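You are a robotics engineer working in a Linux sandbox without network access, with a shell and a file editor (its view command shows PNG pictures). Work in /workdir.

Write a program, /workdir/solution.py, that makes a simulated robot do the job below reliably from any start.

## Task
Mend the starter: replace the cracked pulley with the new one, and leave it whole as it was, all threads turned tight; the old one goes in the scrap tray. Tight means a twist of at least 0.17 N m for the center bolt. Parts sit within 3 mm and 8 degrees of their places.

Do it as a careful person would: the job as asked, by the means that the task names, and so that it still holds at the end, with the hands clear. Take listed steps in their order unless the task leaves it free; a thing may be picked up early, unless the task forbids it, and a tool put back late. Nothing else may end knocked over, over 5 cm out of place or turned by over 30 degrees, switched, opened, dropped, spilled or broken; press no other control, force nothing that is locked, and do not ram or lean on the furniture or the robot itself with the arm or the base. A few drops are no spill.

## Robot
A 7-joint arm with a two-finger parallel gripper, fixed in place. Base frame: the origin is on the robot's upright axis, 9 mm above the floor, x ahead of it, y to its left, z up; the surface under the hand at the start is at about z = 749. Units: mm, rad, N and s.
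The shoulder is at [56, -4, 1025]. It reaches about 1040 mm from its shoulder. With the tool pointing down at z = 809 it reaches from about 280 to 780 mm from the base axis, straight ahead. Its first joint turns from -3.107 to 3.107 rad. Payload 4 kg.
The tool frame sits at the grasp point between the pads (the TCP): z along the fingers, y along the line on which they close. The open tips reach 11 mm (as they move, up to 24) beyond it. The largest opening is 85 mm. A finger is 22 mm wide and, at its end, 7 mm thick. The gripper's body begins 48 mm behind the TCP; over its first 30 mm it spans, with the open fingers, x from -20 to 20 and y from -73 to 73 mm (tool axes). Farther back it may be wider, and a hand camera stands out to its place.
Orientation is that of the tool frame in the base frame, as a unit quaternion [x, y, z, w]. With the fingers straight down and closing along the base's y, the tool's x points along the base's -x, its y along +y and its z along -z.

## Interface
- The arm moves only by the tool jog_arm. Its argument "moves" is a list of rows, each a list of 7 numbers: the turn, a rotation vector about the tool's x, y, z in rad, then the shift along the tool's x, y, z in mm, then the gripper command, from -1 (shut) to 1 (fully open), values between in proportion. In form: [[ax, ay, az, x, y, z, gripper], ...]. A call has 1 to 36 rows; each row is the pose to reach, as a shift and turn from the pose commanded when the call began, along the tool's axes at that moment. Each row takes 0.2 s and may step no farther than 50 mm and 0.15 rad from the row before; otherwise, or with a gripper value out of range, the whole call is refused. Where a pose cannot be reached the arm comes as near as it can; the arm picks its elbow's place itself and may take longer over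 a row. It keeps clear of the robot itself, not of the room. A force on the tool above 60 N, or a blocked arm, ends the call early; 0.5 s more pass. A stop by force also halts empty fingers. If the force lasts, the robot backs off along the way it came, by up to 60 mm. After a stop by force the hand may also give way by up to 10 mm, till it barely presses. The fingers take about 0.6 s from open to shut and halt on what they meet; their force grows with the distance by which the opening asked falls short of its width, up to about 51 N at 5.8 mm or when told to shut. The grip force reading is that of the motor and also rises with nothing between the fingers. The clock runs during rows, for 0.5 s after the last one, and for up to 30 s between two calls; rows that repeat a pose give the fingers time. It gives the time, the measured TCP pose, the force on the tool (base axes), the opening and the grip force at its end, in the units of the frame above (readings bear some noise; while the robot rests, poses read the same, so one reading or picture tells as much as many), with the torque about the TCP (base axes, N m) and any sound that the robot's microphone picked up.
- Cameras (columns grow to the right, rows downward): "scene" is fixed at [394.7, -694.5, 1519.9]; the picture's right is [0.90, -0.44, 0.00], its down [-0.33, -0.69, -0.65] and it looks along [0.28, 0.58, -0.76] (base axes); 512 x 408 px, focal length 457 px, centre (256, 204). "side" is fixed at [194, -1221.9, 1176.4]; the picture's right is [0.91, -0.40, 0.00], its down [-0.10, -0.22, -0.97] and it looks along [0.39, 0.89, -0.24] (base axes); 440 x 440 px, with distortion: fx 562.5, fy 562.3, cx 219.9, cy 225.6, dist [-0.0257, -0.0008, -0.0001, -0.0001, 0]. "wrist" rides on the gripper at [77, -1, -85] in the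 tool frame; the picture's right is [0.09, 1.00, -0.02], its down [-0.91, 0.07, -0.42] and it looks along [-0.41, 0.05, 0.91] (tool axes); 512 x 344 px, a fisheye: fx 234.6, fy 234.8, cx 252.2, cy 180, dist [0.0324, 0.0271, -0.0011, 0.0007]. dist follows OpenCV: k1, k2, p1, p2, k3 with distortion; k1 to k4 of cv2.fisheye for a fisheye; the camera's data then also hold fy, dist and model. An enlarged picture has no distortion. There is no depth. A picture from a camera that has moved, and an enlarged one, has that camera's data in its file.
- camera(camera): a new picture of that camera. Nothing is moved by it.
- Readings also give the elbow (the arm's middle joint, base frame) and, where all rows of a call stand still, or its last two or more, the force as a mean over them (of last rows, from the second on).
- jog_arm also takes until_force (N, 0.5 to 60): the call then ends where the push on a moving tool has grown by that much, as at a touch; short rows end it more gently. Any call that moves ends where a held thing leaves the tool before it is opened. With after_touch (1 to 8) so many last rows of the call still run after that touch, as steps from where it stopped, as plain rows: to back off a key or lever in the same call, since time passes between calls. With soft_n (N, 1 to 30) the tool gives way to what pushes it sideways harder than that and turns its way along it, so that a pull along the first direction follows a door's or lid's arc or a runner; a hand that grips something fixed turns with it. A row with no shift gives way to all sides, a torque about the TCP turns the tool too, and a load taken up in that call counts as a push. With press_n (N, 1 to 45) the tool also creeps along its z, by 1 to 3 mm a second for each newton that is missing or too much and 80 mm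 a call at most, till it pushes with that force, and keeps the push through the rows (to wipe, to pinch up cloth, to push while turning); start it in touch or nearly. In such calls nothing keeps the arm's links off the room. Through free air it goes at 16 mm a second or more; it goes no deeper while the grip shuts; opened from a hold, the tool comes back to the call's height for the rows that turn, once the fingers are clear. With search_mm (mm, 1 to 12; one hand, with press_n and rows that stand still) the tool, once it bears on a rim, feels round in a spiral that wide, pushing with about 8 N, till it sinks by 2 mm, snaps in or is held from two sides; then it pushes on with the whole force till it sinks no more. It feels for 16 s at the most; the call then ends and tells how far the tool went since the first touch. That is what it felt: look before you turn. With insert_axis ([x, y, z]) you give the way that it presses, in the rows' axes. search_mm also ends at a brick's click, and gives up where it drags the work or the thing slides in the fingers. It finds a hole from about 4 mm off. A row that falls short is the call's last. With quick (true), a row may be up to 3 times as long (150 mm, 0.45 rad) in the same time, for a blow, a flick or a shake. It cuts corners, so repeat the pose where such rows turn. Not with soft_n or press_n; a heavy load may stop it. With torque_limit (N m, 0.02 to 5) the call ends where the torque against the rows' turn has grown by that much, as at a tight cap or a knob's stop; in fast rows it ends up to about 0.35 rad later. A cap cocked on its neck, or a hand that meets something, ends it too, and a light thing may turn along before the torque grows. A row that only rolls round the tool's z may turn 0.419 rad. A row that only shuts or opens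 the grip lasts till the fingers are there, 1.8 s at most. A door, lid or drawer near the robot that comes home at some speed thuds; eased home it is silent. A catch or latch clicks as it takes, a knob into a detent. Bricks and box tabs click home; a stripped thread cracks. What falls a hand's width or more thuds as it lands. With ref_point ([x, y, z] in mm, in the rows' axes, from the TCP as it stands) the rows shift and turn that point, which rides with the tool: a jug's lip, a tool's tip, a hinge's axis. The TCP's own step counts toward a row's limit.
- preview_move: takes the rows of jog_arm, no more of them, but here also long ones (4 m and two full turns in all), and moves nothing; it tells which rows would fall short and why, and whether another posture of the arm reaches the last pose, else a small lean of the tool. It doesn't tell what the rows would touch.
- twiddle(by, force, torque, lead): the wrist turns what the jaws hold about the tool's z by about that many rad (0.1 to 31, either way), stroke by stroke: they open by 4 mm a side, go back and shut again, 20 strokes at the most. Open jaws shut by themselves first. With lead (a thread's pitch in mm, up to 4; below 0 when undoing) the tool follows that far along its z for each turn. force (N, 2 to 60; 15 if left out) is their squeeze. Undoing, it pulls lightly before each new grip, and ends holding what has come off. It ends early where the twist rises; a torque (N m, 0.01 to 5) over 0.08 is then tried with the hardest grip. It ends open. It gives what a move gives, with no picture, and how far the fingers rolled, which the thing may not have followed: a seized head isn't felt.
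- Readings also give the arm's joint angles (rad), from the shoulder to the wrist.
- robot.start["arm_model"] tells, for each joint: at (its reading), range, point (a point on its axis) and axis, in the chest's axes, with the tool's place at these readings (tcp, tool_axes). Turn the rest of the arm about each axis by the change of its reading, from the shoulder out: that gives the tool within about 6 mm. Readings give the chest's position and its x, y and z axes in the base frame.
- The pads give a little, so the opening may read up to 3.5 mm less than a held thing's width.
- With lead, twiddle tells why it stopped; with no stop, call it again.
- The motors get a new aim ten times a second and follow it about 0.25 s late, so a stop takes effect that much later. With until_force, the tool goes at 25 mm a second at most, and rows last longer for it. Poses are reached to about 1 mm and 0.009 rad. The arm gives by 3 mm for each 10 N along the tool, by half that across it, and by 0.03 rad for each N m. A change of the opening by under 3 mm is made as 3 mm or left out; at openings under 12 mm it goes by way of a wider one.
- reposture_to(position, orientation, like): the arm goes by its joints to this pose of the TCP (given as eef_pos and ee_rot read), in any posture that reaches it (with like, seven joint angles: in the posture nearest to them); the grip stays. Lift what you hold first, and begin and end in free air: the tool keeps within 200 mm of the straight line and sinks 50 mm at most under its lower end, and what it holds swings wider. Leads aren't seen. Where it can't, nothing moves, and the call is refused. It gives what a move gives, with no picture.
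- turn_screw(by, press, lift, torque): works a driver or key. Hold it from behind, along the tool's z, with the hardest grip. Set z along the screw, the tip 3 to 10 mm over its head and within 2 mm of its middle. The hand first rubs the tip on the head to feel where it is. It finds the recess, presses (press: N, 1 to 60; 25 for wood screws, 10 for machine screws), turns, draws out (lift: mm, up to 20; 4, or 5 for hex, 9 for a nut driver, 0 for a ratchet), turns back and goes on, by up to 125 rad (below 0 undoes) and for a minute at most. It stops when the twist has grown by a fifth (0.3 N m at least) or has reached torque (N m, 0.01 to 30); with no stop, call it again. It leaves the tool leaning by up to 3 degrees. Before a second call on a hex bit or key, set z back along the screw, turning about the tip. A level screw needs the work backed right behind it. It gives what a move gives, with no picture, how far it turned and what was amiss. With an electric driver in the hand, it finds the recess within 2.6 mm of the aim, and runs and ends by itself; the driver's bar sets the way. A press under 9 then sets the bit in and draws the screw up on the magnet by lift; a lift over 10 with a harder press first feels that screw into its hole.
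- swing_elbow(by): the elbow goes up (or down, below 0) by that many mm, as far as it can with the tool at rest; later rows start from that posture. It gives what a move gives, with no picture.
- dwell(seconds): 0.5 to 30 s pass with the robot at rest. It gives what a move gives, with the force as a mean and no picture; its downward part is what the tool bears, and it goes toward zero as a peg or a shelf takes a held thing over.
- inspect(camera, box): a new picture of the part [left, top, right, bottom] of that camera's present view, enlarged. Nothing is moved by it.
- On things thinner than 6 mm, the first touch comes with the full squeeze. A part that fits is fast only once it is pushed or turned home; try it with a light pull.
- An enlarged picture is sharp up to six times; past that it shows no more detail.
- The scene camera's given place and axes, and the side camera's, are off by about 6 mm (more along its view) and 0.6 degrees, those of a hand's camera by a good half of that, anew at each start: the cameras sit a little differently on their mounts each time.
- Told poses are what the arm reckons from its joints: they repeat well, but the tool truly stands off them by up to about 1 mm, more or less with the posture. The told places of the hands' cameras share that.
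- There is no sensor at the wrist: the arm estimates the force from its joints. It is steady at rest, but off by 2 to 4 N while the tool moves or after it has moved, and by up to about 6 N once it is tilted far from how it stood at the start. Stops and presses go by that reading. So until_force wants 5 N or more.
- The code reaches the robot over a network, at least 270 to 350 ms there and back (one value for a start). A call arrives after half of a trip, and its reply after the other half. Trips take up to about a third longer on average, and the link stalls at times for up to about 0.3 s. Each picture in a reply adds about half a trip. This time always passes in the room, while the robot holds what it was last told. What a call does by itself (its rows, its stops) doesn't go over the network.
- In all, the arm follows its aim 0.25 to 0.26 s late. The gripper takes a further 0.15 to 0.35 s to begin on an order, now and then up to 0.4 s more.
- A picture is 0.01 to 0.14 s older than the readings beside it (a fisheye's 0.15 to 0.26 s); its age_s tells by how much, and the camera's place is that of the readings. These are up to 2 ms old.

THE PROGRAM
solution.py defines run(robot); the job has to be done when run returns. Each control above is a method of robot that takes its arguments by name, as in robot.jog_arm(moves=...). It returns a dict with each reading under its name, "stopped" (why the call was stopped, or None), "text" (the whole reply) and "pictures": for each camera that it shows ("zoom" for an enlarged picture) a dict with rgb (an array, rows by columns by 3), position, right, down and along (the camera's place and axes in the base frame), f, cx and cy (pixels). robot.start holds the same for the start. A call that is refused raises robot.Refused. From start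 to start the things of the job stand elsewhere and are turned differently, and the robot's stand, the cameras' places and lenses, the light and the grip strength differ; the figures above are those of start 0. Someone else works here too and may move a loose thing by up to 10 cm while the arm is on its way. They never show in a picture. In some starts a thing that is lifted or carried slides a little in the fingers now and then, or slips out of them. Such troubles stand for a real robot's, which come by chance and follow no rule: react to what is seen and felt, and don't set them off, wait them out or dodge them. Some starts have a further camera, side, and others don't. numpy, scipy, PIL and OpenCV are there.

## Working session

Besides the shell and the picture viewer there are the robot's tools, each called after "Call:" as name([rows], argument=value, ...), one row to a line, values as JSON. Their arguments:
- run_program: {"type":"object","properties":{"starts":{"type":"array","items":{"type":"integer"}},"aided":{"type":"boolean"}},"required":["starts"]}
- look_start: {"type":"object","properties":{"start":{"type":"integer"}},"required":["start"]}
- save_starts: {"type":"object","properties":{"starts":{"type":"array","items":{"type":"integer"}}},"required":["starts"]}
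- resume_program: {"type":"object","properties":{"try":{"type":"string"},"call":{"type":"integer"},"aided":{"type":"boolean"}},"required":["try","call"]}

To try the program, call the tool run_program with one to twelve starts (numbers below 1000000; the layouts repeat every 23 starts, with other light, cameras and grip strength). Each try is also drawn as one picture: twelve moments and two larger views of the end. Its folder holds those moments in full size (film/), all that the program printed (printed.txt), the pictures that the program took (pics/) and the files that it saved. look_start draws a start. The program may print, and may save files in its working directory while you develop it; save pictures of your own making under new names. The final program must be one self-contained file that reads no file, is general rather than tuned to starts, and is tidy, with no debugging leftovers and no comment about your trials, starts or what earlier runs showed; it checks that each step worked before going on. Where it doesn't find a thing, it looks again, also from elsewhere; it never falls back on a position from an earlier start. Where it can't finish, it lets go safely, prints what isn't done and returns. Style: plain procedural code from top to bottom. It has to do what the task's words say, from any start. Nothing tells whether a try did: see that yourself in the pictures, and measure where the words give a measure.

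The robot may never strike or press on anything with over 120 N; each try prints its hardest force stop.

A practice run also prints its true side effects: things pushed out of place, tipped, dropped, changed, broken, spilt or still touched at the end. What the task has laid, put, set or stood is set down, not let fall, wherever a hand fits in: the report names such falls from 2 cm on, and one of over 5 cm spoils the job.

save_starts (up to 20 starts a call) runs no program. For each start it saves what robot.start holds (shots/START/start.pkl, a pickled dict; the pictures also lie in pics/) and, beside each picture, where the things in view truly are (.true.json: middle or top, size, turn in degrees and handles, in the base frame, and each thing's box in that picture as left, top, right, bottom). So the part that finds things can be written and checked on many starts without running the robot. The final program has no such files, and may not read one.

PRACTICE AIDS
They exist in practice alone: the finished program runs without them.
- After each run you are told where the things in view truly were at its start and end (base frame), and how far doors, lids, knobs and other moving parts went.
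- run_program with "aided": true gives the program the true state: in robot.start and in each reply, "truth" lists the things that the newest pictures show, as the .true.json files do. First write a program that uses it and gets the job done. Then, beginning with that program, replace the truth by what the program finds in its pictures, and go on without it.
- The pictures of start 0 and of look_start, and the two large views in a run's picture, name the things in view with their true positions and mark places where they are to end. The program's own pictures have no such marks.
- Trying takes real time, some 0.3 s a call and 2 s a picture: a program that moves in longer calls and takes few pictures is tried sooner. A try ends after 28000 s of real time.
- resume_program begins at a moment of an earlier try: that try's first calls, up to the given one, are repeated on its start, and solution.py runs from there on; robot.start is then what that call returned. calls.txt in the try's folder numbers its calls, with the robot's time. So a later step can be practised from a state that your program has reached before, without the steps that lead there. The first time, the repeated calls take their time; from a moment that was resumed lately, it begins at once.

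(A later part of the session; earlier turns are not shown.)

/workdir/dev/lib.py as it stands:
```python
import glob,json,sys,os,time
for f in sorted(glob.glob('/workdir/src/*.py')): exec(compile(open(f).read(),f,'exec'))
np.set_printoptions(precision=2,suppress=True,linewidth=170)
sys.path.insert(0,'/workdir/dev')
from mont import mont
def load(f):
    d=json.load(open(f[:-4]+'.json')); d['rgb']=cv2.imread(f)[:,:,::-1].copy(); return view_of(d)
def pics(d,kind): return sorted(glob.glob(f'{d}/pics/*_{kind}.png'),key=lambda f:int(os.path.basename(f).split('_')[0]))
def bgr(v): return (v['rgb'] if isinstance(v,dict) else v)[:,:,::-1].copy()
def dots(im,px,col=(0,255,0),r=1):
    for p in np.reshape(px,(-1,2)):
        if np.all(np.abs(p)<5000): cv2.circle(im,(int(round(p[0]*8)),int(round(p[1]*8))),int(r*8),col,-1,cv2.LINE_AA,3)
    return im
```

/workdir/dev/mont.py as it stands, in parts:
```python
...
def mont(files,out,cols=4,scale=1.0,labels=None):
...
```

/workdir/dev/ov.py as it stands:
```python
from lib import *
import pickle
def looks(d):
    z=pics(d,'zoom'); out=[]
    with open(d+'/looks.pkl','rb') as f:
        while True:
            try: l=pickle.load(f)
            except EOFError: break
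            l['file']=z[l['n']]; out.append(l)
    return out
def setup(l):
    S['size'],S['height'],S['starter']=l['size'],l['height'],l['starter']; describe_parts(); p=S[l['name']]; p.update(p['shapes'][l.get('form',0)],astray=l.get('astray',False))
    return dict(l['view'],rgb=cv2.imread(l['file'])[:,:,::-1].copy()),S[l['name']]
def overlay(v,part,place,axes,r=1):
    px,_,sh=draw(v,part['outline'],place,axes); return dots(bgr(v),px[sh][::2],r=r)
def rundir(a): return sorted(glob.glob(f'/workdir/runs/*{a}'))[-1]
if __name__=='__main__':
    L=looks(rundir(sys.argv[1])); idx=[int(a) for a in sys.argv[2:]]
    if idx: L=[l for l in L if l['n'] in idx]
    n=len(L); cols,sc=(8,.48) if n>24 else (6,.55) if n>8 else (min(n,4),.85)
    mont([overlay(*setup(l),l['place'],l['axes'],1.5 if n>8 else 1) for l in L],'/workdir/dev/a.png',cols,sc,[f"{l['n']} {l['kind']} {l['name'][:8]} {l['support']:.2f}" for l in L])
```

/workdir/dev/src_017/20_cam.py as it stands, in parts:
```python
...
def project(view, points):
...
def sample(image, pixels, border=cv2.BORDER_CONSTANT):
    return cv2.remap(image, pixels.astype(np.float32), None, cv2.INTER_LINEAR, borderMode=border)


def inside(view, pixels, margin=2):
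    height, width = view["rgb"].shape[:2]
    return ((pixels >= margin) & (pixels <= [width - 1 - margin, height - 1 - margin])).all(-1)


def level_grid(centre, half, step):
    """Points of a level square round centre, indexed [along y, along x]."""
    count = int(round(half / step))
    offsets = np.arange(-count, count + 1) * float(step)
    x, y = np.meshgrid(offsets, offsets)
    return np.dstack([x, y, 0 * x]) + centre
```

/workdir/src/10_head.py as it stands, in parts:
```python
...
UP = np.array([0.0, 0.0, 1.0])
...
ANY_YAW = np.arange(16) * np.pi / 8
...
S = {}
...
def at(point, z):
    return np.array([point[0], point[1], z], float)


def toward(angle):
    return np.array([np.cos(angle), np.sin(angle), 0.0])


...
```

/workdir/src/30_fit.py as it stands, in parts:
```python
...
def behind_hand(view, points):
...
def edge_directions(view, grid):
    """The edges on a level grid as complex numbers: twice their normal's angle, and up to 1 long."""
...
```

View /workdir/dev/a.png

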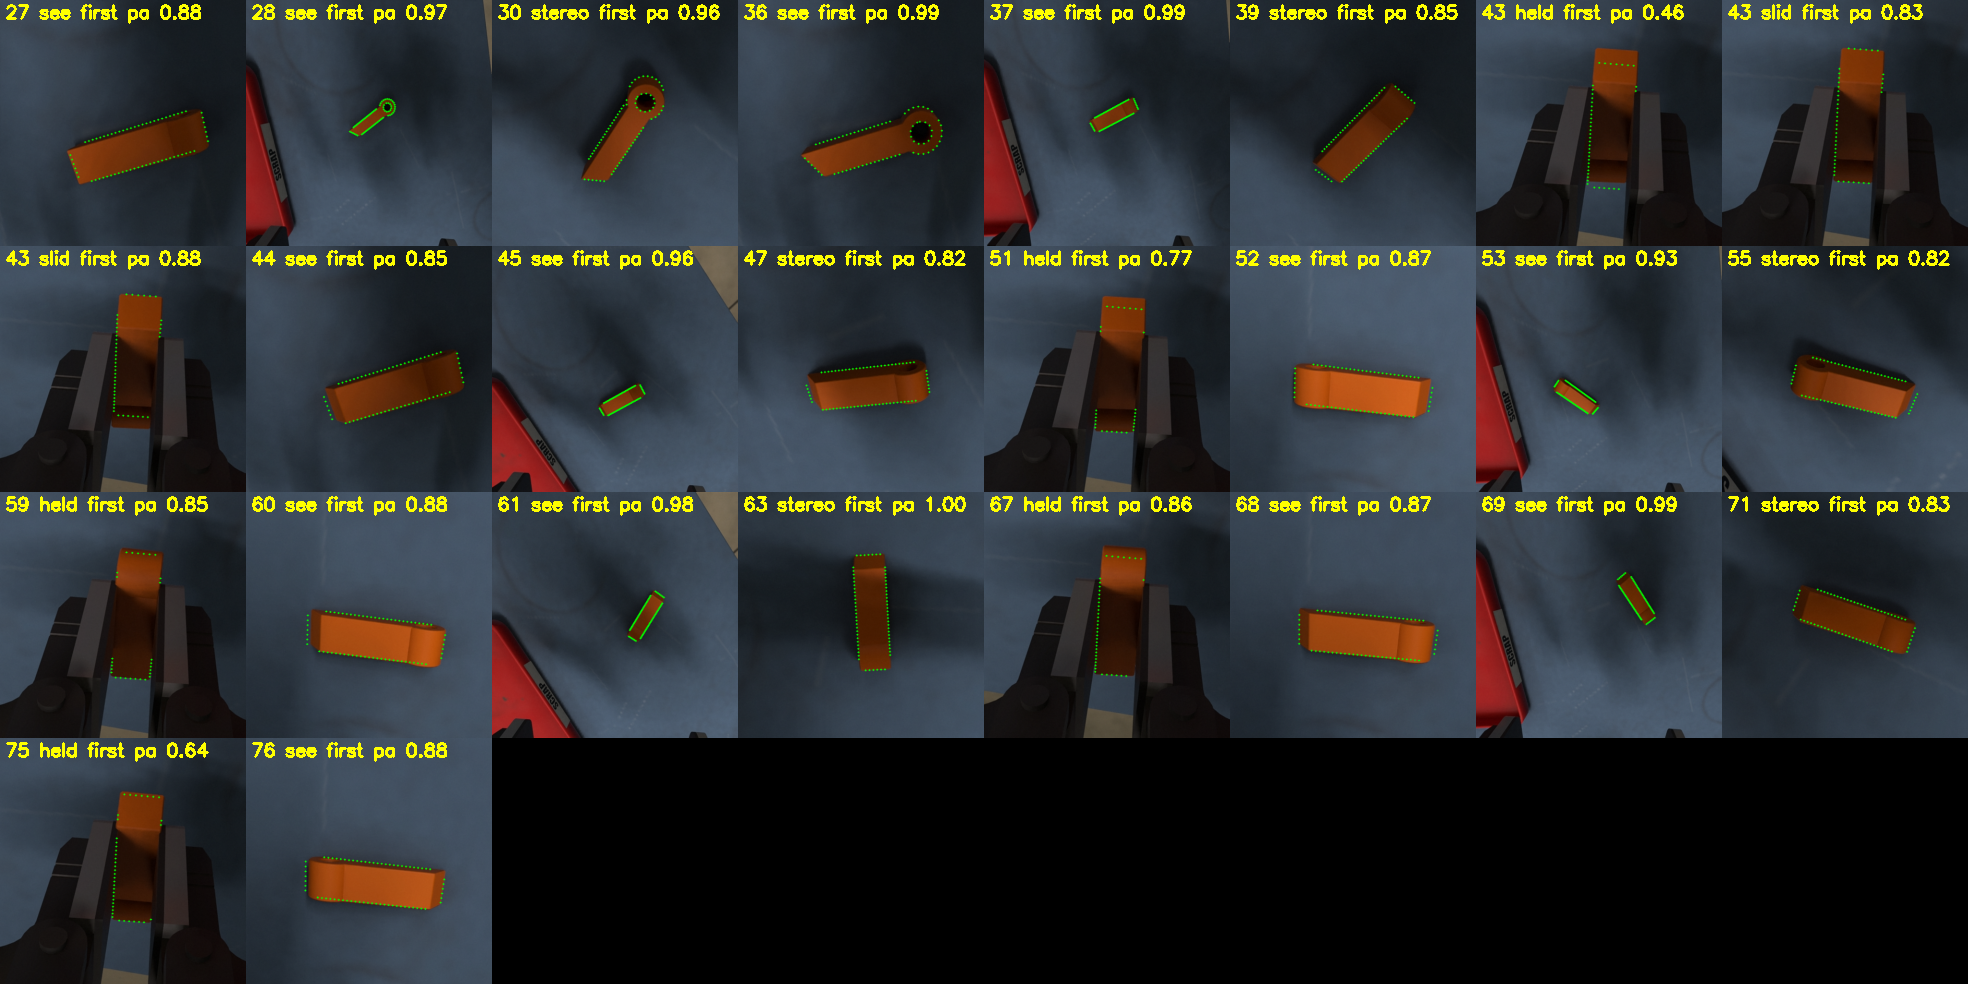

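```bash
cd /workdir/dev; cat drops.py; python3 drops.py 019; python3 drops.py 017 | grep -i spring; for k in 121 122; do echo == $k; awk '/DROP/{f=1} f' ../runs/019_start$k/log.txt | grep -E "spring|BLOCKED|DROP" | cut -c1-150 | head -24; done
```

```text
import sys
from ov import *
exec(open('/workdir/dev/logs.py').read().split('def log_fit')[0].split('def log_view')[1].split('\n',2)[2])
for d in sorted(glob.glob(f'/workdir/runs/{sys.argv[1]}_*')):
    T={l['n']:l for l in looks(d)}; lines=open(d+'/log.txt').read().split('\n'); out=[]
    for i,l in enumerate(lines):
        if ' DROP ' in l or 'left the tool' in l:
            nx=[x for x in lines[i:] if ' #' in x]
            if not nx: continue
            k=T[int(nx[0].split()[1][1:])]; ts=[t for t in k['truth'] if t['name']==NAMES[k['name']] and 'centre' in t]
            if ts:
                t=max(ts,key=lambda t:t['tilt']-span(t['centre'],k['args'][0] if k['args'] else k['place'])/10)
                out.append(f"{k['name'][:3]} {' '.join(l.split()[2:4])[:9]}>r{span(t['centre'],k['starter']):.0f} z{t['foot_top_z'][0]-k['starter'][2]:.0f} t{t['tilt']}")
    print(d.split('start')[1],'; '.join(out))
121 
122 spr 38 79>r62 z36 t130; spr ['stopped>r62 z36 t127; spr ['stopped>r62 z36 t128; spr ['stopped>r62 z36 t128; spr ['stopped>r62 z35 t128; spr ['stopped>r62 z35 t127; spr ['stopped>r62 z35 t126
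123 
124 spr 129 50>r183 z-0 t0; fir 131 47>r117 z-1 t92; fir ['stopped>r342 z-0 t180; fir ['stopped>r384 z-2 t90
125 spr 135 42>r130 z1 t0; spr 73 60>r127 z1 t180
126 spr 240 42>r242 z-0 t0; fir 199 55>r214 z-2 t90; fir ['stopped>r200 z-0 t180
127 spr 95 50>r123 z1 t180; sec 467 43>r470 z1 t0; sec ['stopped>r507 z-1 t90
128 spr 259 46>r237 z-4 t90
129 spr 179 42>r171 z-0 t0; sec 7 74>r21 z40 t0
130 spr 173 48>r157 z0 t0; fir 56 75>r55 z40 t90; fir 270 51>r299 z0 t0; spr 37 76>r66 z32 t50
== 121
424.8 DROP 176 49
428.3 SEARCH spring
430.9 #12 see spring [ 525.43 -211.15  741.62] 18.7 0.2 sup 0.0
434.3 #13 see spring [ 525.43 -211.15  741.62] 18.7 0.2 sup 0.0 err [104.43 -72.15  37.62]  tilt 90
437.6 #14 see spring [ 525.43 -211.15  741.62] 18.7 0.2 sup 0.0 err [104.43 -72.15  37.62]  tilt 90
440.9 #15 see spring [ 538.73 -290.55  741.62] 18.7 0.2 sup 0.0 err [ 117.73 -151.55   37.62]  tilt 90
444.3 #16 see spring [ 601.21 -143.84  741.62] 18.7 0.2 sup 0.0 err [180.21  -4.84  37.62]  tilt 90
449.0 #17 see spring [ 401.95 -207.53  741.62] 18.7 0.2 sup 0.0 err [-19.05 -68.53  37.62]  tilt 90
452.4 #18 see spring [455.77 -57.99 741.62] 18.7 0.2 sup 0.0 err [34.77 81.01 37.62]  tilt 90
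457.2 #19 see spring [ 631.98 -343.59  700.37] 18.8 4.7 sup 0.85
461.3 #20 see spring [ 626.99 -345.76  685.3 ] 18.9 5.2 sup 0.95
463.6 #21 stereo spring [ 627.02 -345.78  686.2 ] 18.9 5.3 sup 0.66
463.6 at? spring [ 126.85 -166.7     0.  ] 0
469.9 BLOCKED [ 7.08  2.68 49.45]
471.9 SEARCH spring
478.0 #22 see spring [ 628.95 -347.21  684.44] 19.0 4.1 sup 0.93
483.5 #23 see spring [ 626.76 -350.5   684.33] 19.0 5.0 sup 0.88
485.8 #24 stereo spring [ 626.82 -350.46  686.12] 19.0 5.4 sup 0.6
485.8 at? spring [ 126.65 -171.38    0.  ] 0
494.3 BLOCKED [ 4.18 -4.34 49.45]
496.2 SEARCH spring
501.7 #25 see spring [ 632.21 -351.02  726.69] 18.9 5.5 sup 0.88
507.3 #26 see spring [ 630.4  -348.81  721.69] 18.9 2.7 sup 0.88
509.5 #27 stereo spring [ 631.85 -348.91  728.39] 19.1 8.0 sup 0.57
== 122
469.5 DROP 38 79
472.7 SEARCH spring
476.7 #12 see spring [ 458.36 -559.47  706.18] 4.7 7.6 sup 0.97 err [ 15.36 -72.47 -55.82]  tilt 130
482.1 #13 see spring [ 458.36 -559.47  706.18] 4.7 7.6 sup 0.0
486.8 #14 see spring [ 454.39 -555.16  697.34] 4.7 1.3 sup 0.86 err [ 11.39 -68.16 -64.66]  tilt 130
490.7 #15 see spring [ 454.39 -555.16  697.34] 4.7 1.3 sup 0.0
495.3 #16 see spring [ 452.28 -555.27  698.18] 4.7 2.3 sup 0.85 err [  9.28 -68.27 -63.82]  tilt 130
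499.3 #17 see spring [ 452.28 -555.27  698.18] 4.7 2.3 sup 0.0
503.9 #18 see spring [ 448.43 -540.15  698.41] 4.7 3.4 sup 0.88 err [  5.43 -53.15 -63.59]  tilt 130
507.8 #19 see spring [ 453.85 -538.54  706.13] 4.7 5.0 sup 0.98
510.0 #20 stereo spring [ 453.8  -538.56  707.45] 4.7 5.8 sup 0.63
510.0 at? spring [  25.15 -190.72    0.  ] 0
522.3 BLOCKED [ 5.6  -4.64 52.11]
524.2 SEARCH spring
530.1 #21 see spring [ 455.57 -539.57  706.68] 4.7 4.9 sup 0.97 err [ 12.57 -52.57 -55.32]  tilt 127
535.5 #22 see spring [ 448.72 -539.93  706.66] 4.8 5.3 sup 0.96
537.7 #23 stereo spring [ 448.87 -540.12  709.78] 4.8 5.0 sup 0.61
537.7 at? spring [  20.22 -192.27    0.  ] 0
549.9 BLOCKED [ 1.13 -8.48 52.31]
551.7 SEARCH spring
557.6 #24 see spring [ 460.94 -545.65  741.61] 4.7 2.0 sup 0.87 err [ 18.94 -58.65 -20.39]  tilt 128
563.0 #25 see spring [ 454.32 -542.39  742.47] 4.7 1.2 sup 0.85
565.3 #26 stereo spring [ 454.55 -542.11  741.2 ] 4.7 0.7 sup 0.54
570.0 #27 see spring [ 455.05 -542.51  697.25] 4.7 1.9 sup 0.87 err [ 13.05 -55.51 -64.75]  tilt 128
```

```bash
cd /workdir/dev; cat > t16.py <<'EOF'
from ov import *
ims=[];lab=[]
for k in (121,122,123,128,130):
    L=looks(rundir(f'019_start{k}')); c=[]
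    for l in L:
        ts=[t for t in l['truth'] if t['name']=='friction spring' and 'centre' in t and 20<t['tilt']<160]
        if l['name']!='spring' or not ts: continue
        v,p=setup(l); t=ts[0]; px=project(v,np.array(t['centre'],float)); sc=v['f'][0]/np.linalg.norm(v['eye']-t['centre'])
        if not inside(v,px,10*sc): continue
        c.append((sc,l['n'],cv2.resize(cv2.getRectSubPix(bgr(v),(int(44*sc),)*2,tuple(map(float,px))),(240,240),interpolation=cv2.INTER_CUBIC),t))
    seen=set()
    for sc,n,im,t in sorted(c,key=lambda x:-x[0]):
        if n in seen or len(seen)>=7: continue
        seen.add(n); ims.append(im); lab.append(f'{k}#{n} {sc:.1f} t{t["tilt"]}')
    print(k,len(c),c[0][3] if c else None)
mont(ims,'a.png',7,1,lab)
EOF
python3 t16.py; cp a.png b.png; python3 ov.py 019_start121 9 10 11 20 21 23 24
```

```text
121 6 {'name': 'friction spring', 'centre': [421.0, -139.0, 718.0], 'size': [23.0, 23.0, 11.0], 'yaw': 148.0, 'tilt': 90, 'foot_top_z': [704.0, 732.0]}
122 20 {'name': 'friction spring', 'centre': [443.0, -487.0, 774.0], 'size': [22.0, 22.0, 12.0], 'yaw': 95.0, 'tilt': 130, 'foot_top_z': [762.0, 787.0]}
123 4 {'name': 'friction spring', 'centre': [505.0, -363.0, 673.0], 'size': [20.0, 20.0, 10.0], 'yaw': -9.0, 'tilt': 90, 'foot_top_z': [662.0, 684.0]}
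128 8 {'name': 'friction spring', 'centre': [602.0, -277.0, 790.0], 'size': [23.0, 23.0, 11.0], 'yaw': -97.0, 'tilt': 90, 'foot_top_z': [775.0, 806.0]}
130 6 {'name': 'friction spring', 'centre': [572.0, -405.0, 741.0], 'size': [23.0, 23.0, 11.0], 'yaw': -105.0, 'tilt': 50, 'foot_top_z': [727.0, 755.0]}
```

View /workdir/dev/b.png

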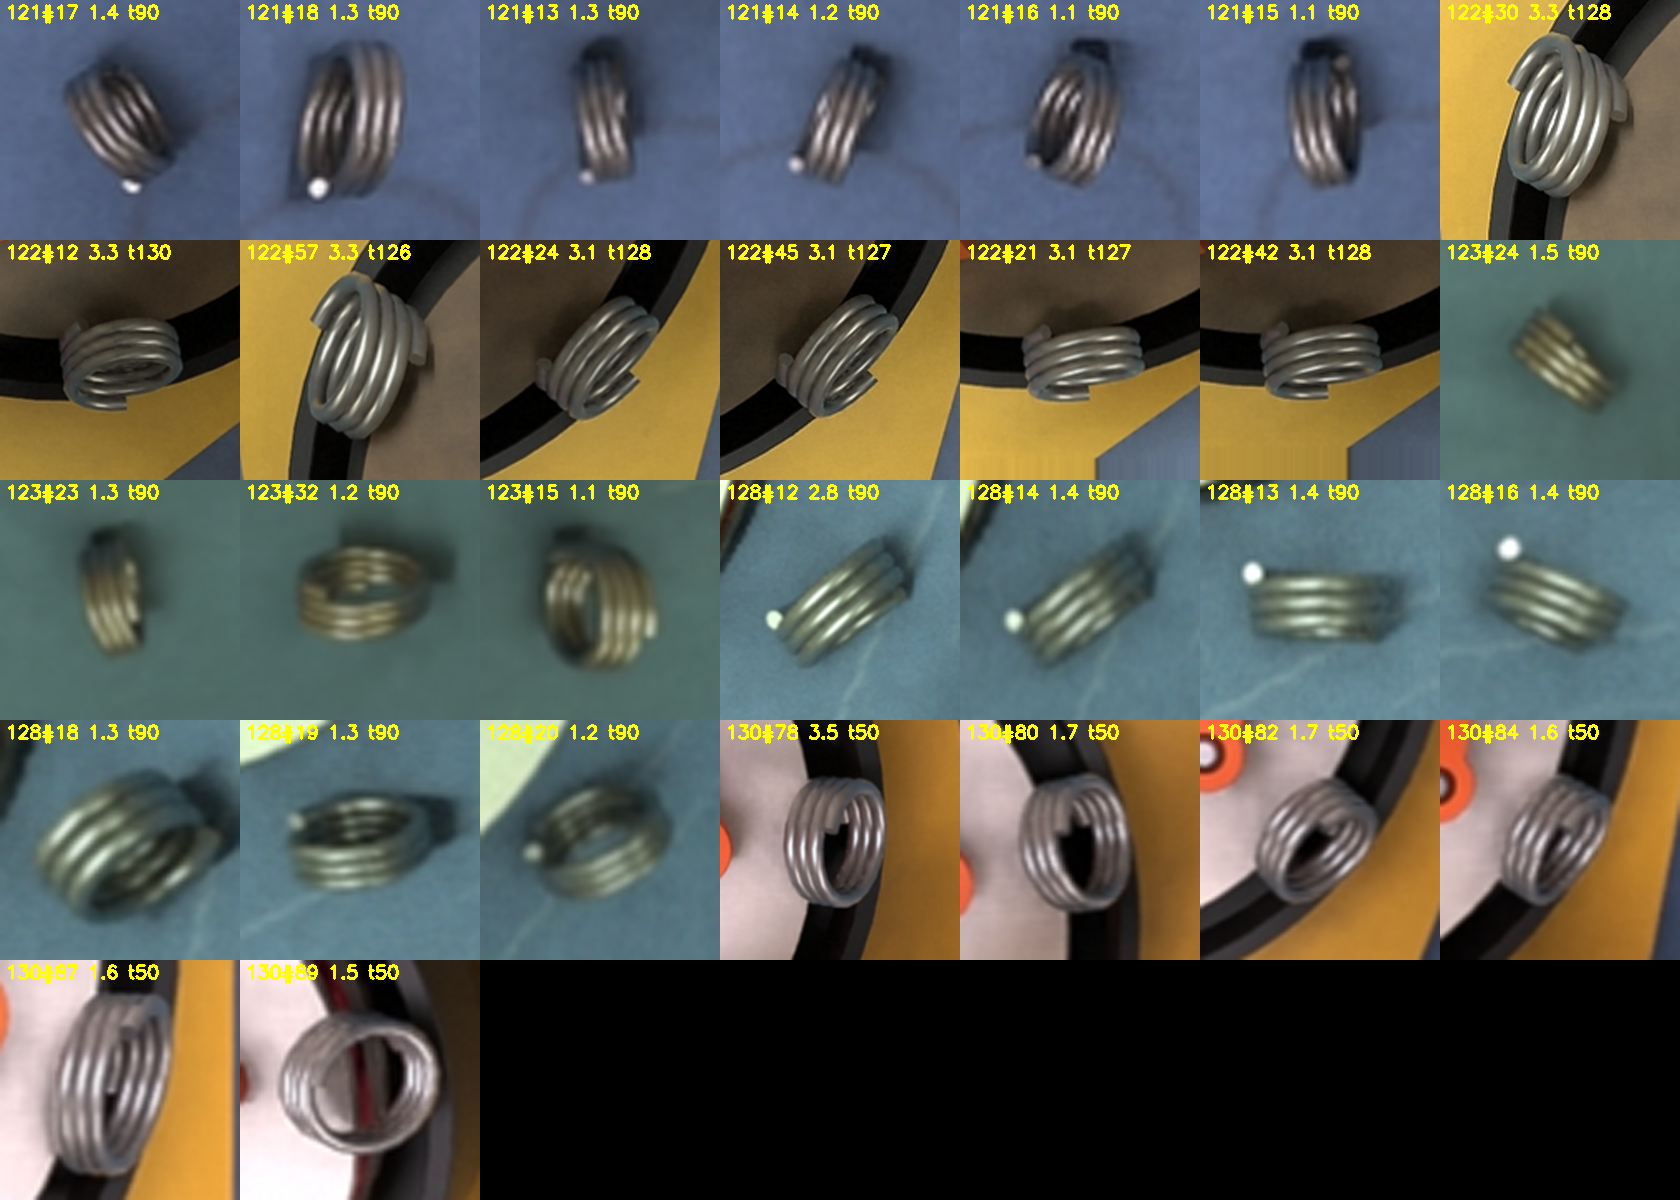

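View /workdir/dev/a.png

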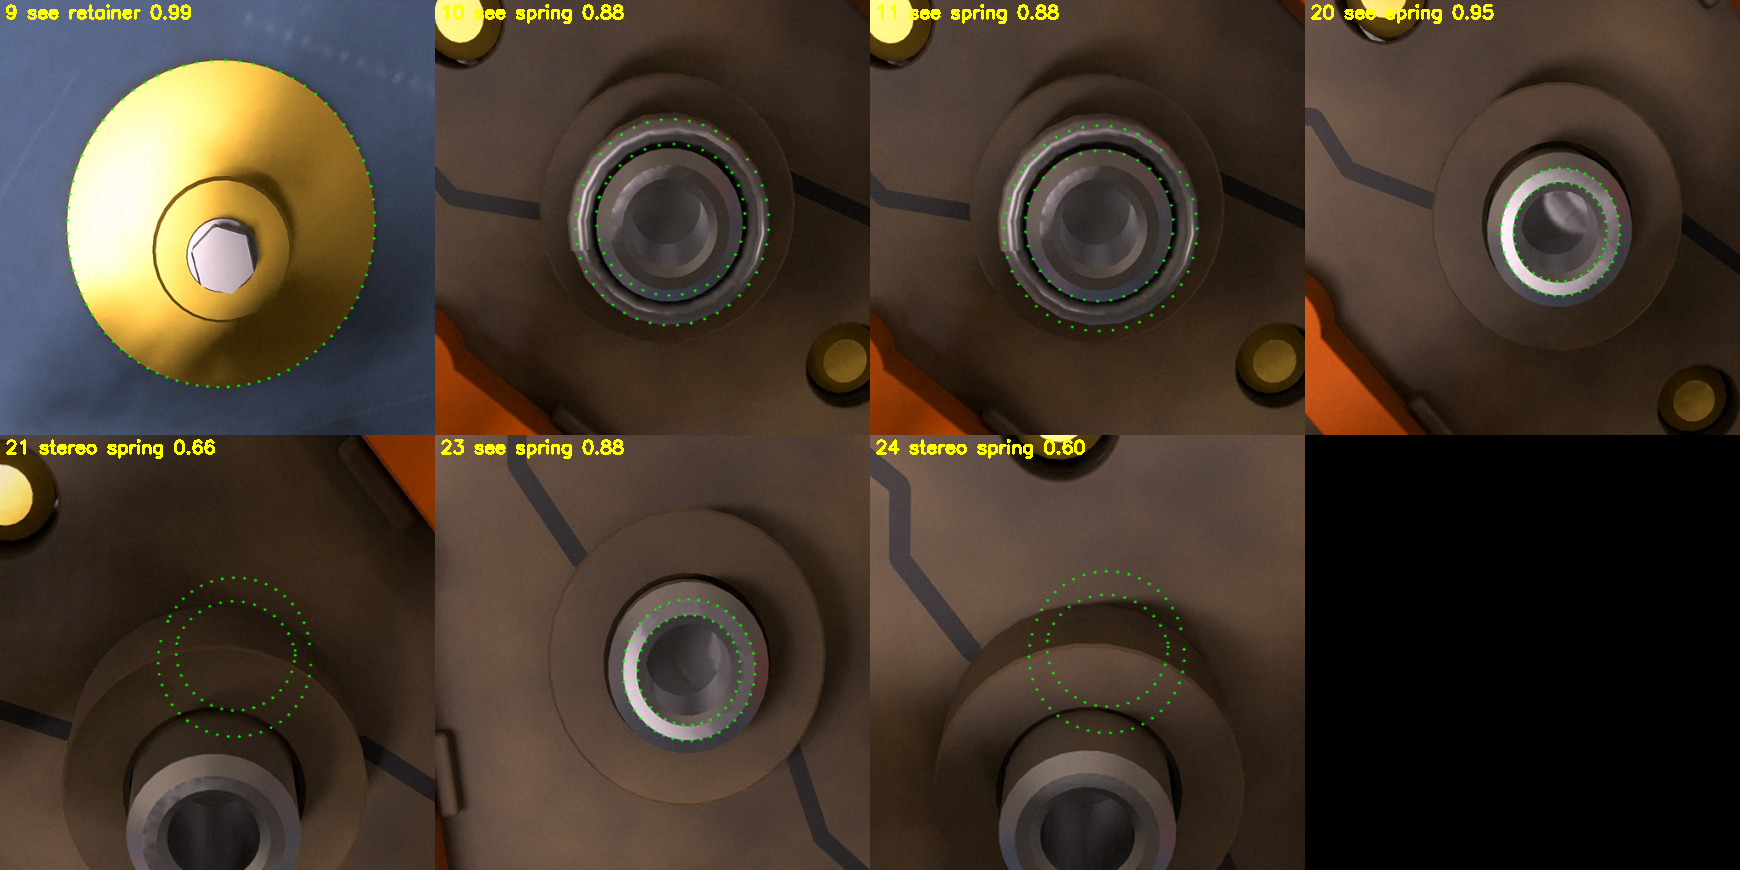

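```bash
cd /workdir/dev; cat > t17.py <<'EOF'
from ov import *
from multiprocessing import Pool
cv2.setNumThreads(1)
def coil(view, pitch, centre, half, soft, sig):
    grid = level_grid(centre, half + 10, 0.5)
    pixels = project(view, grid)
    stride = np.median(np.linalg.norm(np.diff(pixels, axis=0), axis=2))
    image = cv2.GaussianBlur(view["rgb"].astype(np.float32), (0, 0), max(0.5, 0.4 * stride))
    image = cv2.GaussianBlur(np.log(sample(image, pixels, cv2.BORDER_REPLICATE) + 25), (0, 0), 0.9).mean(2)
    image -= cv2.GaussianBlur(image,(0,0),3)
    slope = np.gradient(image, axis=1) + 1j * np.gradient(image, axis=0)
    slope *= (inside(view, pixels) & ~behind_hand(view, grid)) / (np.abs(slope) + soft)
    best=np.zeros(slope.shape); by=best.copy(); bp=best.copy()
    for yaw in np.arange(18)*np.pi/18:
        across=(slope*np.exp(-1j*yaw)).real
        for p in (0.72,0.85,1.0,1.15):
            w=(across*np.exp(2j*np.pi*(grid@toward(yaw))/(p*pitch))).astype(np.complex64)
            e=np.hypot(*cv2.split(cv2.GaussianBlur(np.dstack([w.real,w.imag]),(0,0),sig)))
            by[e>best]=yaw; bp[e>best]=p; best=np.maximum(best,e)
    best[np.linalg.norm(grid-centre,axis=2)>half]=0
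    return grid,best,by,bp
def job(a):
    k,l=a; v,p=setup(l); c,half,d=l['args']
    ts=[t for t in l['truth'] if t['name']=='friction spring' and 'centre' in t]
    c=at(c,S['starter'][2]+40)
    grid,e,by,bp=coil(v,2.8*S['height'],c,half,float(sys.argv[1]),float(sys.argv[2]))
    px=project(v,grid); sc=v['f'][0]/np.linalg.norm(v['eye']-c); near=np.zeros(e.shape,bool); s=''
    if ts:
        tp=project(v,np.array(ts[0]['centre'],float)+UP*6); near=np.linalg.norm(px-tp,axis=2)<18*sc
        if (e*near).max()>0 and e[np.unravel_index(np.argmin(np.linalg.norm(px-tp,axis=2)),e.shape)]>0:
            i=np.unravel_index(np.argmax(e*near),e.shape); s=f"TRUE t{ts[0]['tilt']} {e[i]:.2f} off {np.linalg.norm(px[i]-tp)/sc:.1f} yaw {np.degrees(by[i]):.0f} p{bp[i]}"
    j=np.unravel_index(np.argmax(e*~near),e.shape)
    im=cv2.resize(cv2.getRectSubPix(bgr(v),(int(44*sc),)*2,tuple(map(float,px[j]))),(160,160),interpolation=cv2.INTER_CUBIC)
    return k,l['n'],half,s,e[j],im
if __name__=='__main__':
    J=[(k,l) for k in (121,122,123,128,130) for l in looks(rundir(f'019_start{k}')) if l['name']=='spring' and l['kind']=='see' and l['astray'] and l['args'][1]>30]
    R=Pool(os.cpu_count()).map(job,J)
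    for r in R:
        if r[3]: print(*r[:4],'false %.2f'%r[4])
    R.sort(key=lambda r:-r[4]); print(len(R),[round(r[4],2) for r in R[:30]])
    mont([r[5] for r in R[:20]],'a.png',10,1,[f'{r[0]}#{r[1]} {r[4]:.2f}' for r in R[:20]])
EOF
nproc; time python3 t17.py 0.01 7
```

```text
2
121 13 115 TRUE t90 0.33 off 1.5 yaw 60 p0.85 false 0.24
121 14 115 TRUE t90 0.33 off 2.3 yaw 60 p1.0 false 0.25
121 17 115 TRUE t90 0.28 off 2.3 yaw 60 p0.85 false 0.24
121 18 115 TRUE t90 0.32 off 0.8 yaw 60 p0.85 false 0.20
122 12 50 TRUE t130 0.36 off 6.2 yaw 90 p1.0 false 0.39
122 14 115 TRUE t130 0.35 off 1.3 yaw 100 p0.85 false 0.47
122 16 115 TRUE t130 0.37 off 0.3 yaw 100 p0.85 false 0.48
122 18 115 TRUE t130 0.37 off 17.7 yaw 120 p1.15 false 0.47
122 27 115 TRUE t128 0.39 off 0.8 yaw 100 p0.85 false 0.49
122 33 115 TRUE t128 0.45 off 17.9 yaw 120 p1.15 false 0.50
122 36 115 TRUE t128 0.39 off 0.6 yaw 100 p0.85 false 0.50
122 39 115 TRUE t128 0.37 off 17.9 yaw 120 p1.15 false 0.47
122 48 115 TRUE t127 0.38 off 1.3 yaw 100 p0.85 false 0.50
122 51 115 TRUE t127 0.40 off 0.5 yaw 100 p0.85 false 0.49
122 54 115 TRUE t127 0.36 off 17.8 yaw 120 p1.15 false 0.48
122 60 115 TRUE t126 0.42 off 17.9 yaw 120 p1.15 false 0.49
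122 63 115 TRUE t126 0.36 off 18.0 yaw 120 p1.15 false 0.49
122 66 115 TRUE t126 0.45 off 1.5 yaw 100 p1.0 false 0.48
123 24 115 TRUE t90 0.21 off 1.9 yaw 80 p0.85 false 0.26
128 12 50 TRUE t90 0.28 off 2.2 yaw 170 p0.85 false 0.32
128 13 115 TRUE t90 0.28 off 1.9 yaw 170 p0.85 false 0.24
128 14 115 TRUE t90 0.29 off 2.6 yaw 170 p0.85 false 0.24
128 16 115 TRUE t90 0.30 off 1.2 yaw 170 p0.85 false 0.26
128 19 115 TRUE t90 0.23 off 2.2 yaw 0 p0.85 false 0.31
130 12 50 TRUE t0 0.21 off 9.5 yaw 150 p1.15 false 0.15
130 78 50 TRUE t50 0.31 off 17.5 yaw 40 p1.15 false 0.34
130 80 115 TRUE t50 0.30 off 17.9 yaw 40 p1.15 false 0.47
130 82 115 TRUE t50 0.32 off 17.8 yaw 40 p1.15 false 0.48
130 84 115 TRUE t50 0.36 off 18.0 yaw 70 p1.15 false 0.43
130 89 115 TRUE t50 0.29 off 12.0 yaw 30 p1.15 false 0.35
84 [np.float64(0.5), np.float64(0.5), np.float64(0.5), np.float64(0.49), np.float64(0.49), np.float64(0.49), np.float64(0.49), np.float64(0.48), np.float64(0.48), np.float64(0.48), np.float64(0.48), np.float64(0.47), np.float64(0.47), np.float64(0.47), np.float64(0.47), np.float64(0.45), np.float64(0.44), np.float64(0.43), np.float64(0.43), np.float64(0.43), np.float64(0.43), np.float64(0.42), np.float64(0.42), np.float64(0.42), np.float64(0.41), np.float64(0.4), np.float64(0.39), np.float64(0.39), np.float64(0.37), np.float64(0.37)]
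real	0m42.617s
user	1m20.194s
sys	0m1.600s
```

View /workdir/dev/a.png

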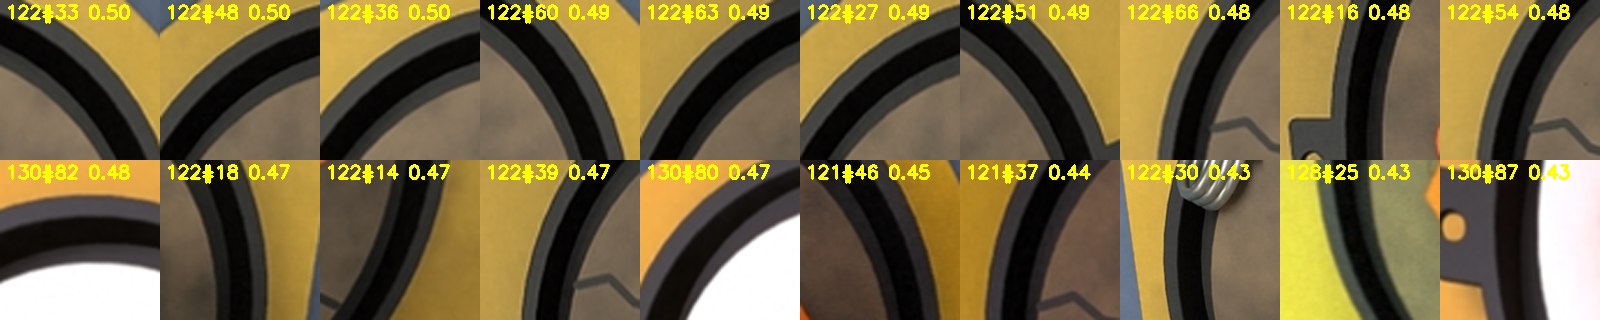

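```bash
cd /workdir/dev; python3 - <<'EOF'
s=open('t17.py').read()
a=s.index("    image -= cv2.Gauss"); b=s.index("    best=np.zeros")
s=s[:a]+'''    slope = cv2.morphologyEx(image, cv2.MORPH_TOPHAT, cv2.getStructuringElement(cv2.MORPH_ELLIPSE,(int(sys.argv[3]),)*2))
    slope *= (inside(view, pixels) & ~behind_hand(view, grid)) / (slope + soft)
'''+s[b:]
s=s.replace("across=(slope*np.exp(-1j*yaw)).real","across=slope").replace("(0.72,0.85,1.0,1.15)","(0.75,0.87,1.0)").replace("round(r[4],2)","round(float(r[4]),2)")
open('t17.py','w').write(s)
EOF
time python3 t17.py 0.04 7 7
```

```text
121 13 115 TRUE t90 0.11 off 1.6 yaw 60 p0.87 false 0.05
121 14 115 TRUE t90 0.11 off 1.8 yaw 60 p0.87 false 0.06
121 17 115 TRUE t90 0.10 off 3.1 yaw 50 p0.75 false 0.05
121 18 115 TRUE t90 0.12 off 1.4 yaw 60 p0.87 false 0.07
122 12 50 TRUE t130 0.13 off 5.8 yaw 90 p1.0 false 0.07
122 14 115 TRUE t130 0.14 off 1.3 yaw 100 p0.87 false 0.06
122 16 115 TRUE t130 0.15 off 0.2 yaw 100 p0.87 false 0.06
122 18 115 TRUE t130 0.14 off 1.4 yaw 100 p0.87 false 0.06
122 27 115 TRUE t128 0.14 off 2.3 yaw 100 p0.87 false 0.06
122 33 115 TRUE t128 0.15 off 1.0 yaw 100 p1.0 false 0.06
122 36 115 TRUE t128 0.14 off 0.6 yaw 100 p0.87 false 0.06
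122 39 115 TRUE t128 0.13 off 5.2 yaw 100 p1.0 false 0.07
122 48 115 TRUE t127 0.13 off 2.5 yaw 100 p0.87 false 0.06
122 51 115 TRUE t127 0.15 off 1.2 yaw 100 p0.87 false 0.07
122 54 115 TRUE t127 0.14 off 4.7 yaw 100 p1.0 false 0.07
122 60 115 TRUE t126 0.15 off 1.6 yaw 100 p0.87 false 0.08
122 63 115 TRUE t126 0.12 off 7.6 yaw 90 p1.0 false 0.07
122 66 115 TRUE t126 0.16 off 1.7 yaw 100 p1.0 false 0.07
123 24 115 TRUE t90 0.07 off 2.8 yaw 80 p0.87 false 0.06
128 12 50 TRUE t90 0.10 off 2.6 yaw 170 p0.87 false 0.06
128 13 115 TRUE t90 0.10 off 4.0 yaw 170 p0.87 false 0.05
128 14 115 TRUE t90 0.11 off 3.8 yaw 170 p0.87 false 0.05
128 16 115 TRUE t90 0.11 off 1.2 yaw 170 p0.87 false 0.05
128 19 115 TRUE t90 0.09 off 2.1 yaw 0 p0.87 false 0.06
130 12 50 TRUE t0 0.04 off 8.8 yaw 90 p1.0 false 0.04
130 78 50 TRUE t50 0.10 off 7.3 yaw 50 p0.87 false 0.05
130 80 115 TRUE t50 0.07 off 7.7 yaw 50 p0.75 false 0.05
130 82 115 TRUE t50 0.09 off 6.9 yaw 60 p0.87 false 0.05
130 84 115 TRUE t50 0.11 off 6.6 yaw 60 p1.0 false 0.06
130 89 115 TRUE t50 0.04 off 11.3 yaw 20 p1.0 false 0.04
84 [0.08, 0.07, 0.07, 0.07, 0.07, 0.07, 0.07, 0.07, 0.07, 0.07, 0.07, 0.07, 0.07, 0.07, 0.07, 0.07, 0.07, 0.07, 0.06, 0.06, 0.06, 0.06, 0.06, 0.06, 0.06, 0.06, 0.06, 0.06, 0.06, 0.06]
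real	0m32.200s
user	1m0.439s
sys	0m1.159s
```

View /workdir/dev/a.png

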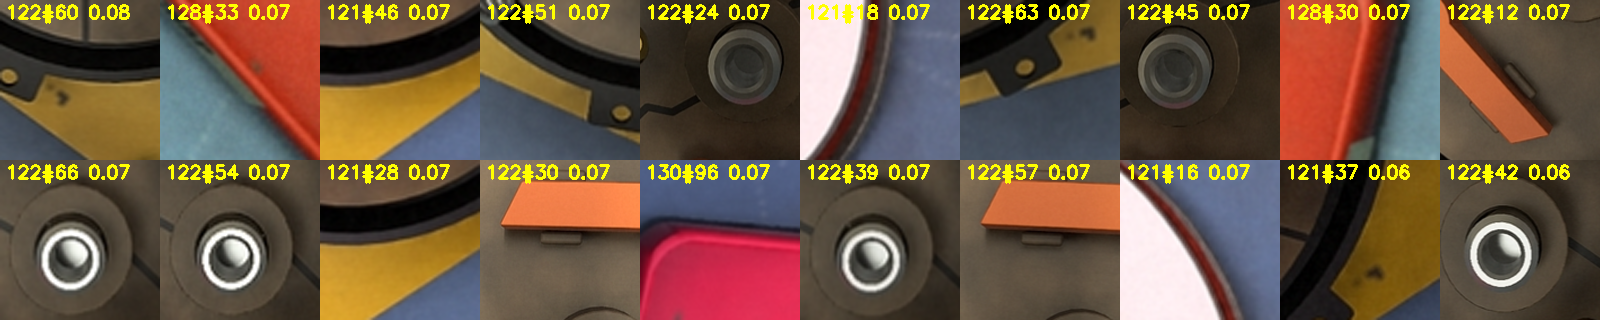

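```bash
cd /workdir/dev; python3 - <<'EOF'
s=open('t17.py').read()
a=s.index("    slope = cv2.morph"); b=s.index("    best[np.linalg")
s=s[:a]+'''    cells=np.dstack(np.meshgrid(np.arange(len(grid)),np.arange(len(grid))))
    comb=0
    K=int(sys.argv[3])
    for yaw in ANY_YAW[:8]:
        for p in (0.78,1.0):
            lines=np.array([sample(image,cells+k*p*pitch*toward(yaw)[:2],cv2.BORDER_REPLICATE) for k in range(-K,K+1)])
            comb=np.maximum(comb,(np.diff(lines,axis=0)*((-1.0)**np.arange(K+1,3*K+1))[:,None,None]).min(0))
    comb=comb/(comb+soft)*(inside(view, pixels) & ~behind_hand(view, grid))
    f=ndimage.gaussian_filter(comb*ndimage.gaussian_filter(edge_directions(view,grid),4),sig)
    best=abs(f); by=np.angle(f)/2%np.pi; bp=0*best
'''+s[b:]
s=s.replace(":.2f}",":.3f}").replace("%.2f","%.3f").replace("float(r[4]),2","float(r[4]),3")
open('t17.py','w').write(s)
EOF
time python3 t17.py 0.04 7 2; python3 t17.py 0.04 7 3 | awk '{printf "%s/%s ", $6, $NF} END{print; }' | cut -c1-700;  python3 t17.py 0.04 7 2 >/dev/null
```

```text
121 13 115 TRUE t90 0.036 off 1.4 yaw 54 p0.0 false 0.019
121 14 115 TRUE t90 0.040 off 0.9 yaw 62 p0.0 false 0.022
121 17 115 TRUE t90 0.028 off 1.9 yaw 53 p0.0 false 0.041
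121 18 115 TRUE t90 0.057 off 0.5 yaw 61 p0.0 false 0.012
122 12 50 TRUE t130 0.076 off 3.7 yaw 92 p0.0 false 0.062
122 14 115 TRUE t130 0.107 off 0.8 yaw 96 p0.0 false 0.048
122 16 115 TRUE t130 0.128 off 0.2 yaw 101 p0.0 false 0.041
122 18 115 TRUE t130 0.112 off 0.2 yaw 104 p0.0 false 0.053
122 27 115 TRUE t128 0.121 off 0.6 yaw 102 p0.0 false 0.051
122 33 115 TRUE t128 0.131 off 0.8 yaw 103 p0.0 false 0.046
122 36 115 TRUE t128 0.098 off 1.0 yaw 103 p0.0 false 0.054
122 39 115 TRUE t128 0.083 off 1.5 yaw 100 p0.0 false 0.051
122 48 115 TRUE t127 0.115 off 0.8 yaw 103 p0.0 false 0.055
122 51 115 TRUE t127 0.152 off 0.5 yaw 105 p0.0 false 0.055
122 54 115 TRUE t127 0.083 off 1.8 yaw 101 p0.0 false 0.046
122 60 115 TRUE t126 0.146 off 0.7 yaw 104 p0.0 false 0.050
122 63 115 TRUE t126 0.087 off 1.5 yaw 101 p0.0 false 0.051
122 66 115 TRUE t126 0.123 off 0.5 yaw 102 p0.0 false 0.049
123 24 115 TRUE t90 0.007 off 6.7 yaw 142 p0.0 false 0.021
128 12 50 TRUE t90 0.073 off 1.5 yaw 168 p0.0 false 0.041
128 13 115 TRUE t90 0.031 off 1.7 yaw 169 p0.0 false 0.011
128 14 115 TRUE t90 0.031 off 2.0 yaw 164 p0.0 false 0.009
128 16 115 TRUE t90 0.032 off 1.7 yaw 175 p0.0 false 0.011
128 19 115 TRUE t90 0.005 off 5.4 yaw 9 p0.0 false 0.067
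130 12 50 TRUE t0 0.001 off 10.9 yaw 106 p0.0 false 0.002
130 78 50 TRUE t50 0.076 off 8.4 yaw 53 p0.0 false 0.022
130 80 115 TRUE t50 0.014 off 7.6 yaw 49 p0.0 false 0.021
130 82 115 TRUE t50 0.024 off 6.3 yaw 52 p0.0 false 0.019
130 84 115 TRUE t50 0.049 off 6.9 yaw 62 p0.0 false 0.020
130 89 115 TRUE t50 0.013 off 17.7 yaw 49 p0.0 false 0.014
84 [0.067, 0.067, 0.065, 0.062, 0.062, 0.057, 0.056, 0.055, 0.055, 0.054, 0.053, 0.051, 0.051, 0.051, 0.05, 0.05, 0.049, 0.048, 0.048, 0.046, 0.046, 0.045, 0.044, 0.043, 0.042, 0.042, 0.041, 0.041, 0.041, 0.041]
0.013/0.002 0.019/0.002 0.018/0.001 0.035/0.004 0.041/0.001 0.066/0.002 0.094/0.002 0.074/0.002 0.086/0.005 0.086/0.002 0.059/0.003 0.050/0.002 0.077/0.003 0.108/0.004 0.044/0.004 0.106/0.002 0.038/0.002 0.081/0.002 0.004/0.000 0.040/0.000 0.013/0.001 0.015/0.001 0.018/0.001 0.002/0.001 0.000/0.002 0.043/0.001 0.006/0.002 0.013/0.002 0.016/0.001 0.002/0.001 0.005,/0.002] 84 [0.008, 0.005, 0.005, 0.005, 0.005, 0.004, 0.004, 0.004, 0.004, 0.004, 0.004, 0.003, 0.003, 0.003, 0.003, 0.003, 0.003, 0.003, 0.003, 0.003, 0.003, 0.003, 0.003, 0.002, 0.002, 0.002, 0.002, 0.002, 0.002, 0.002]
real	0m17.227s
user	0m31.645s
sys	0m1.645s
```

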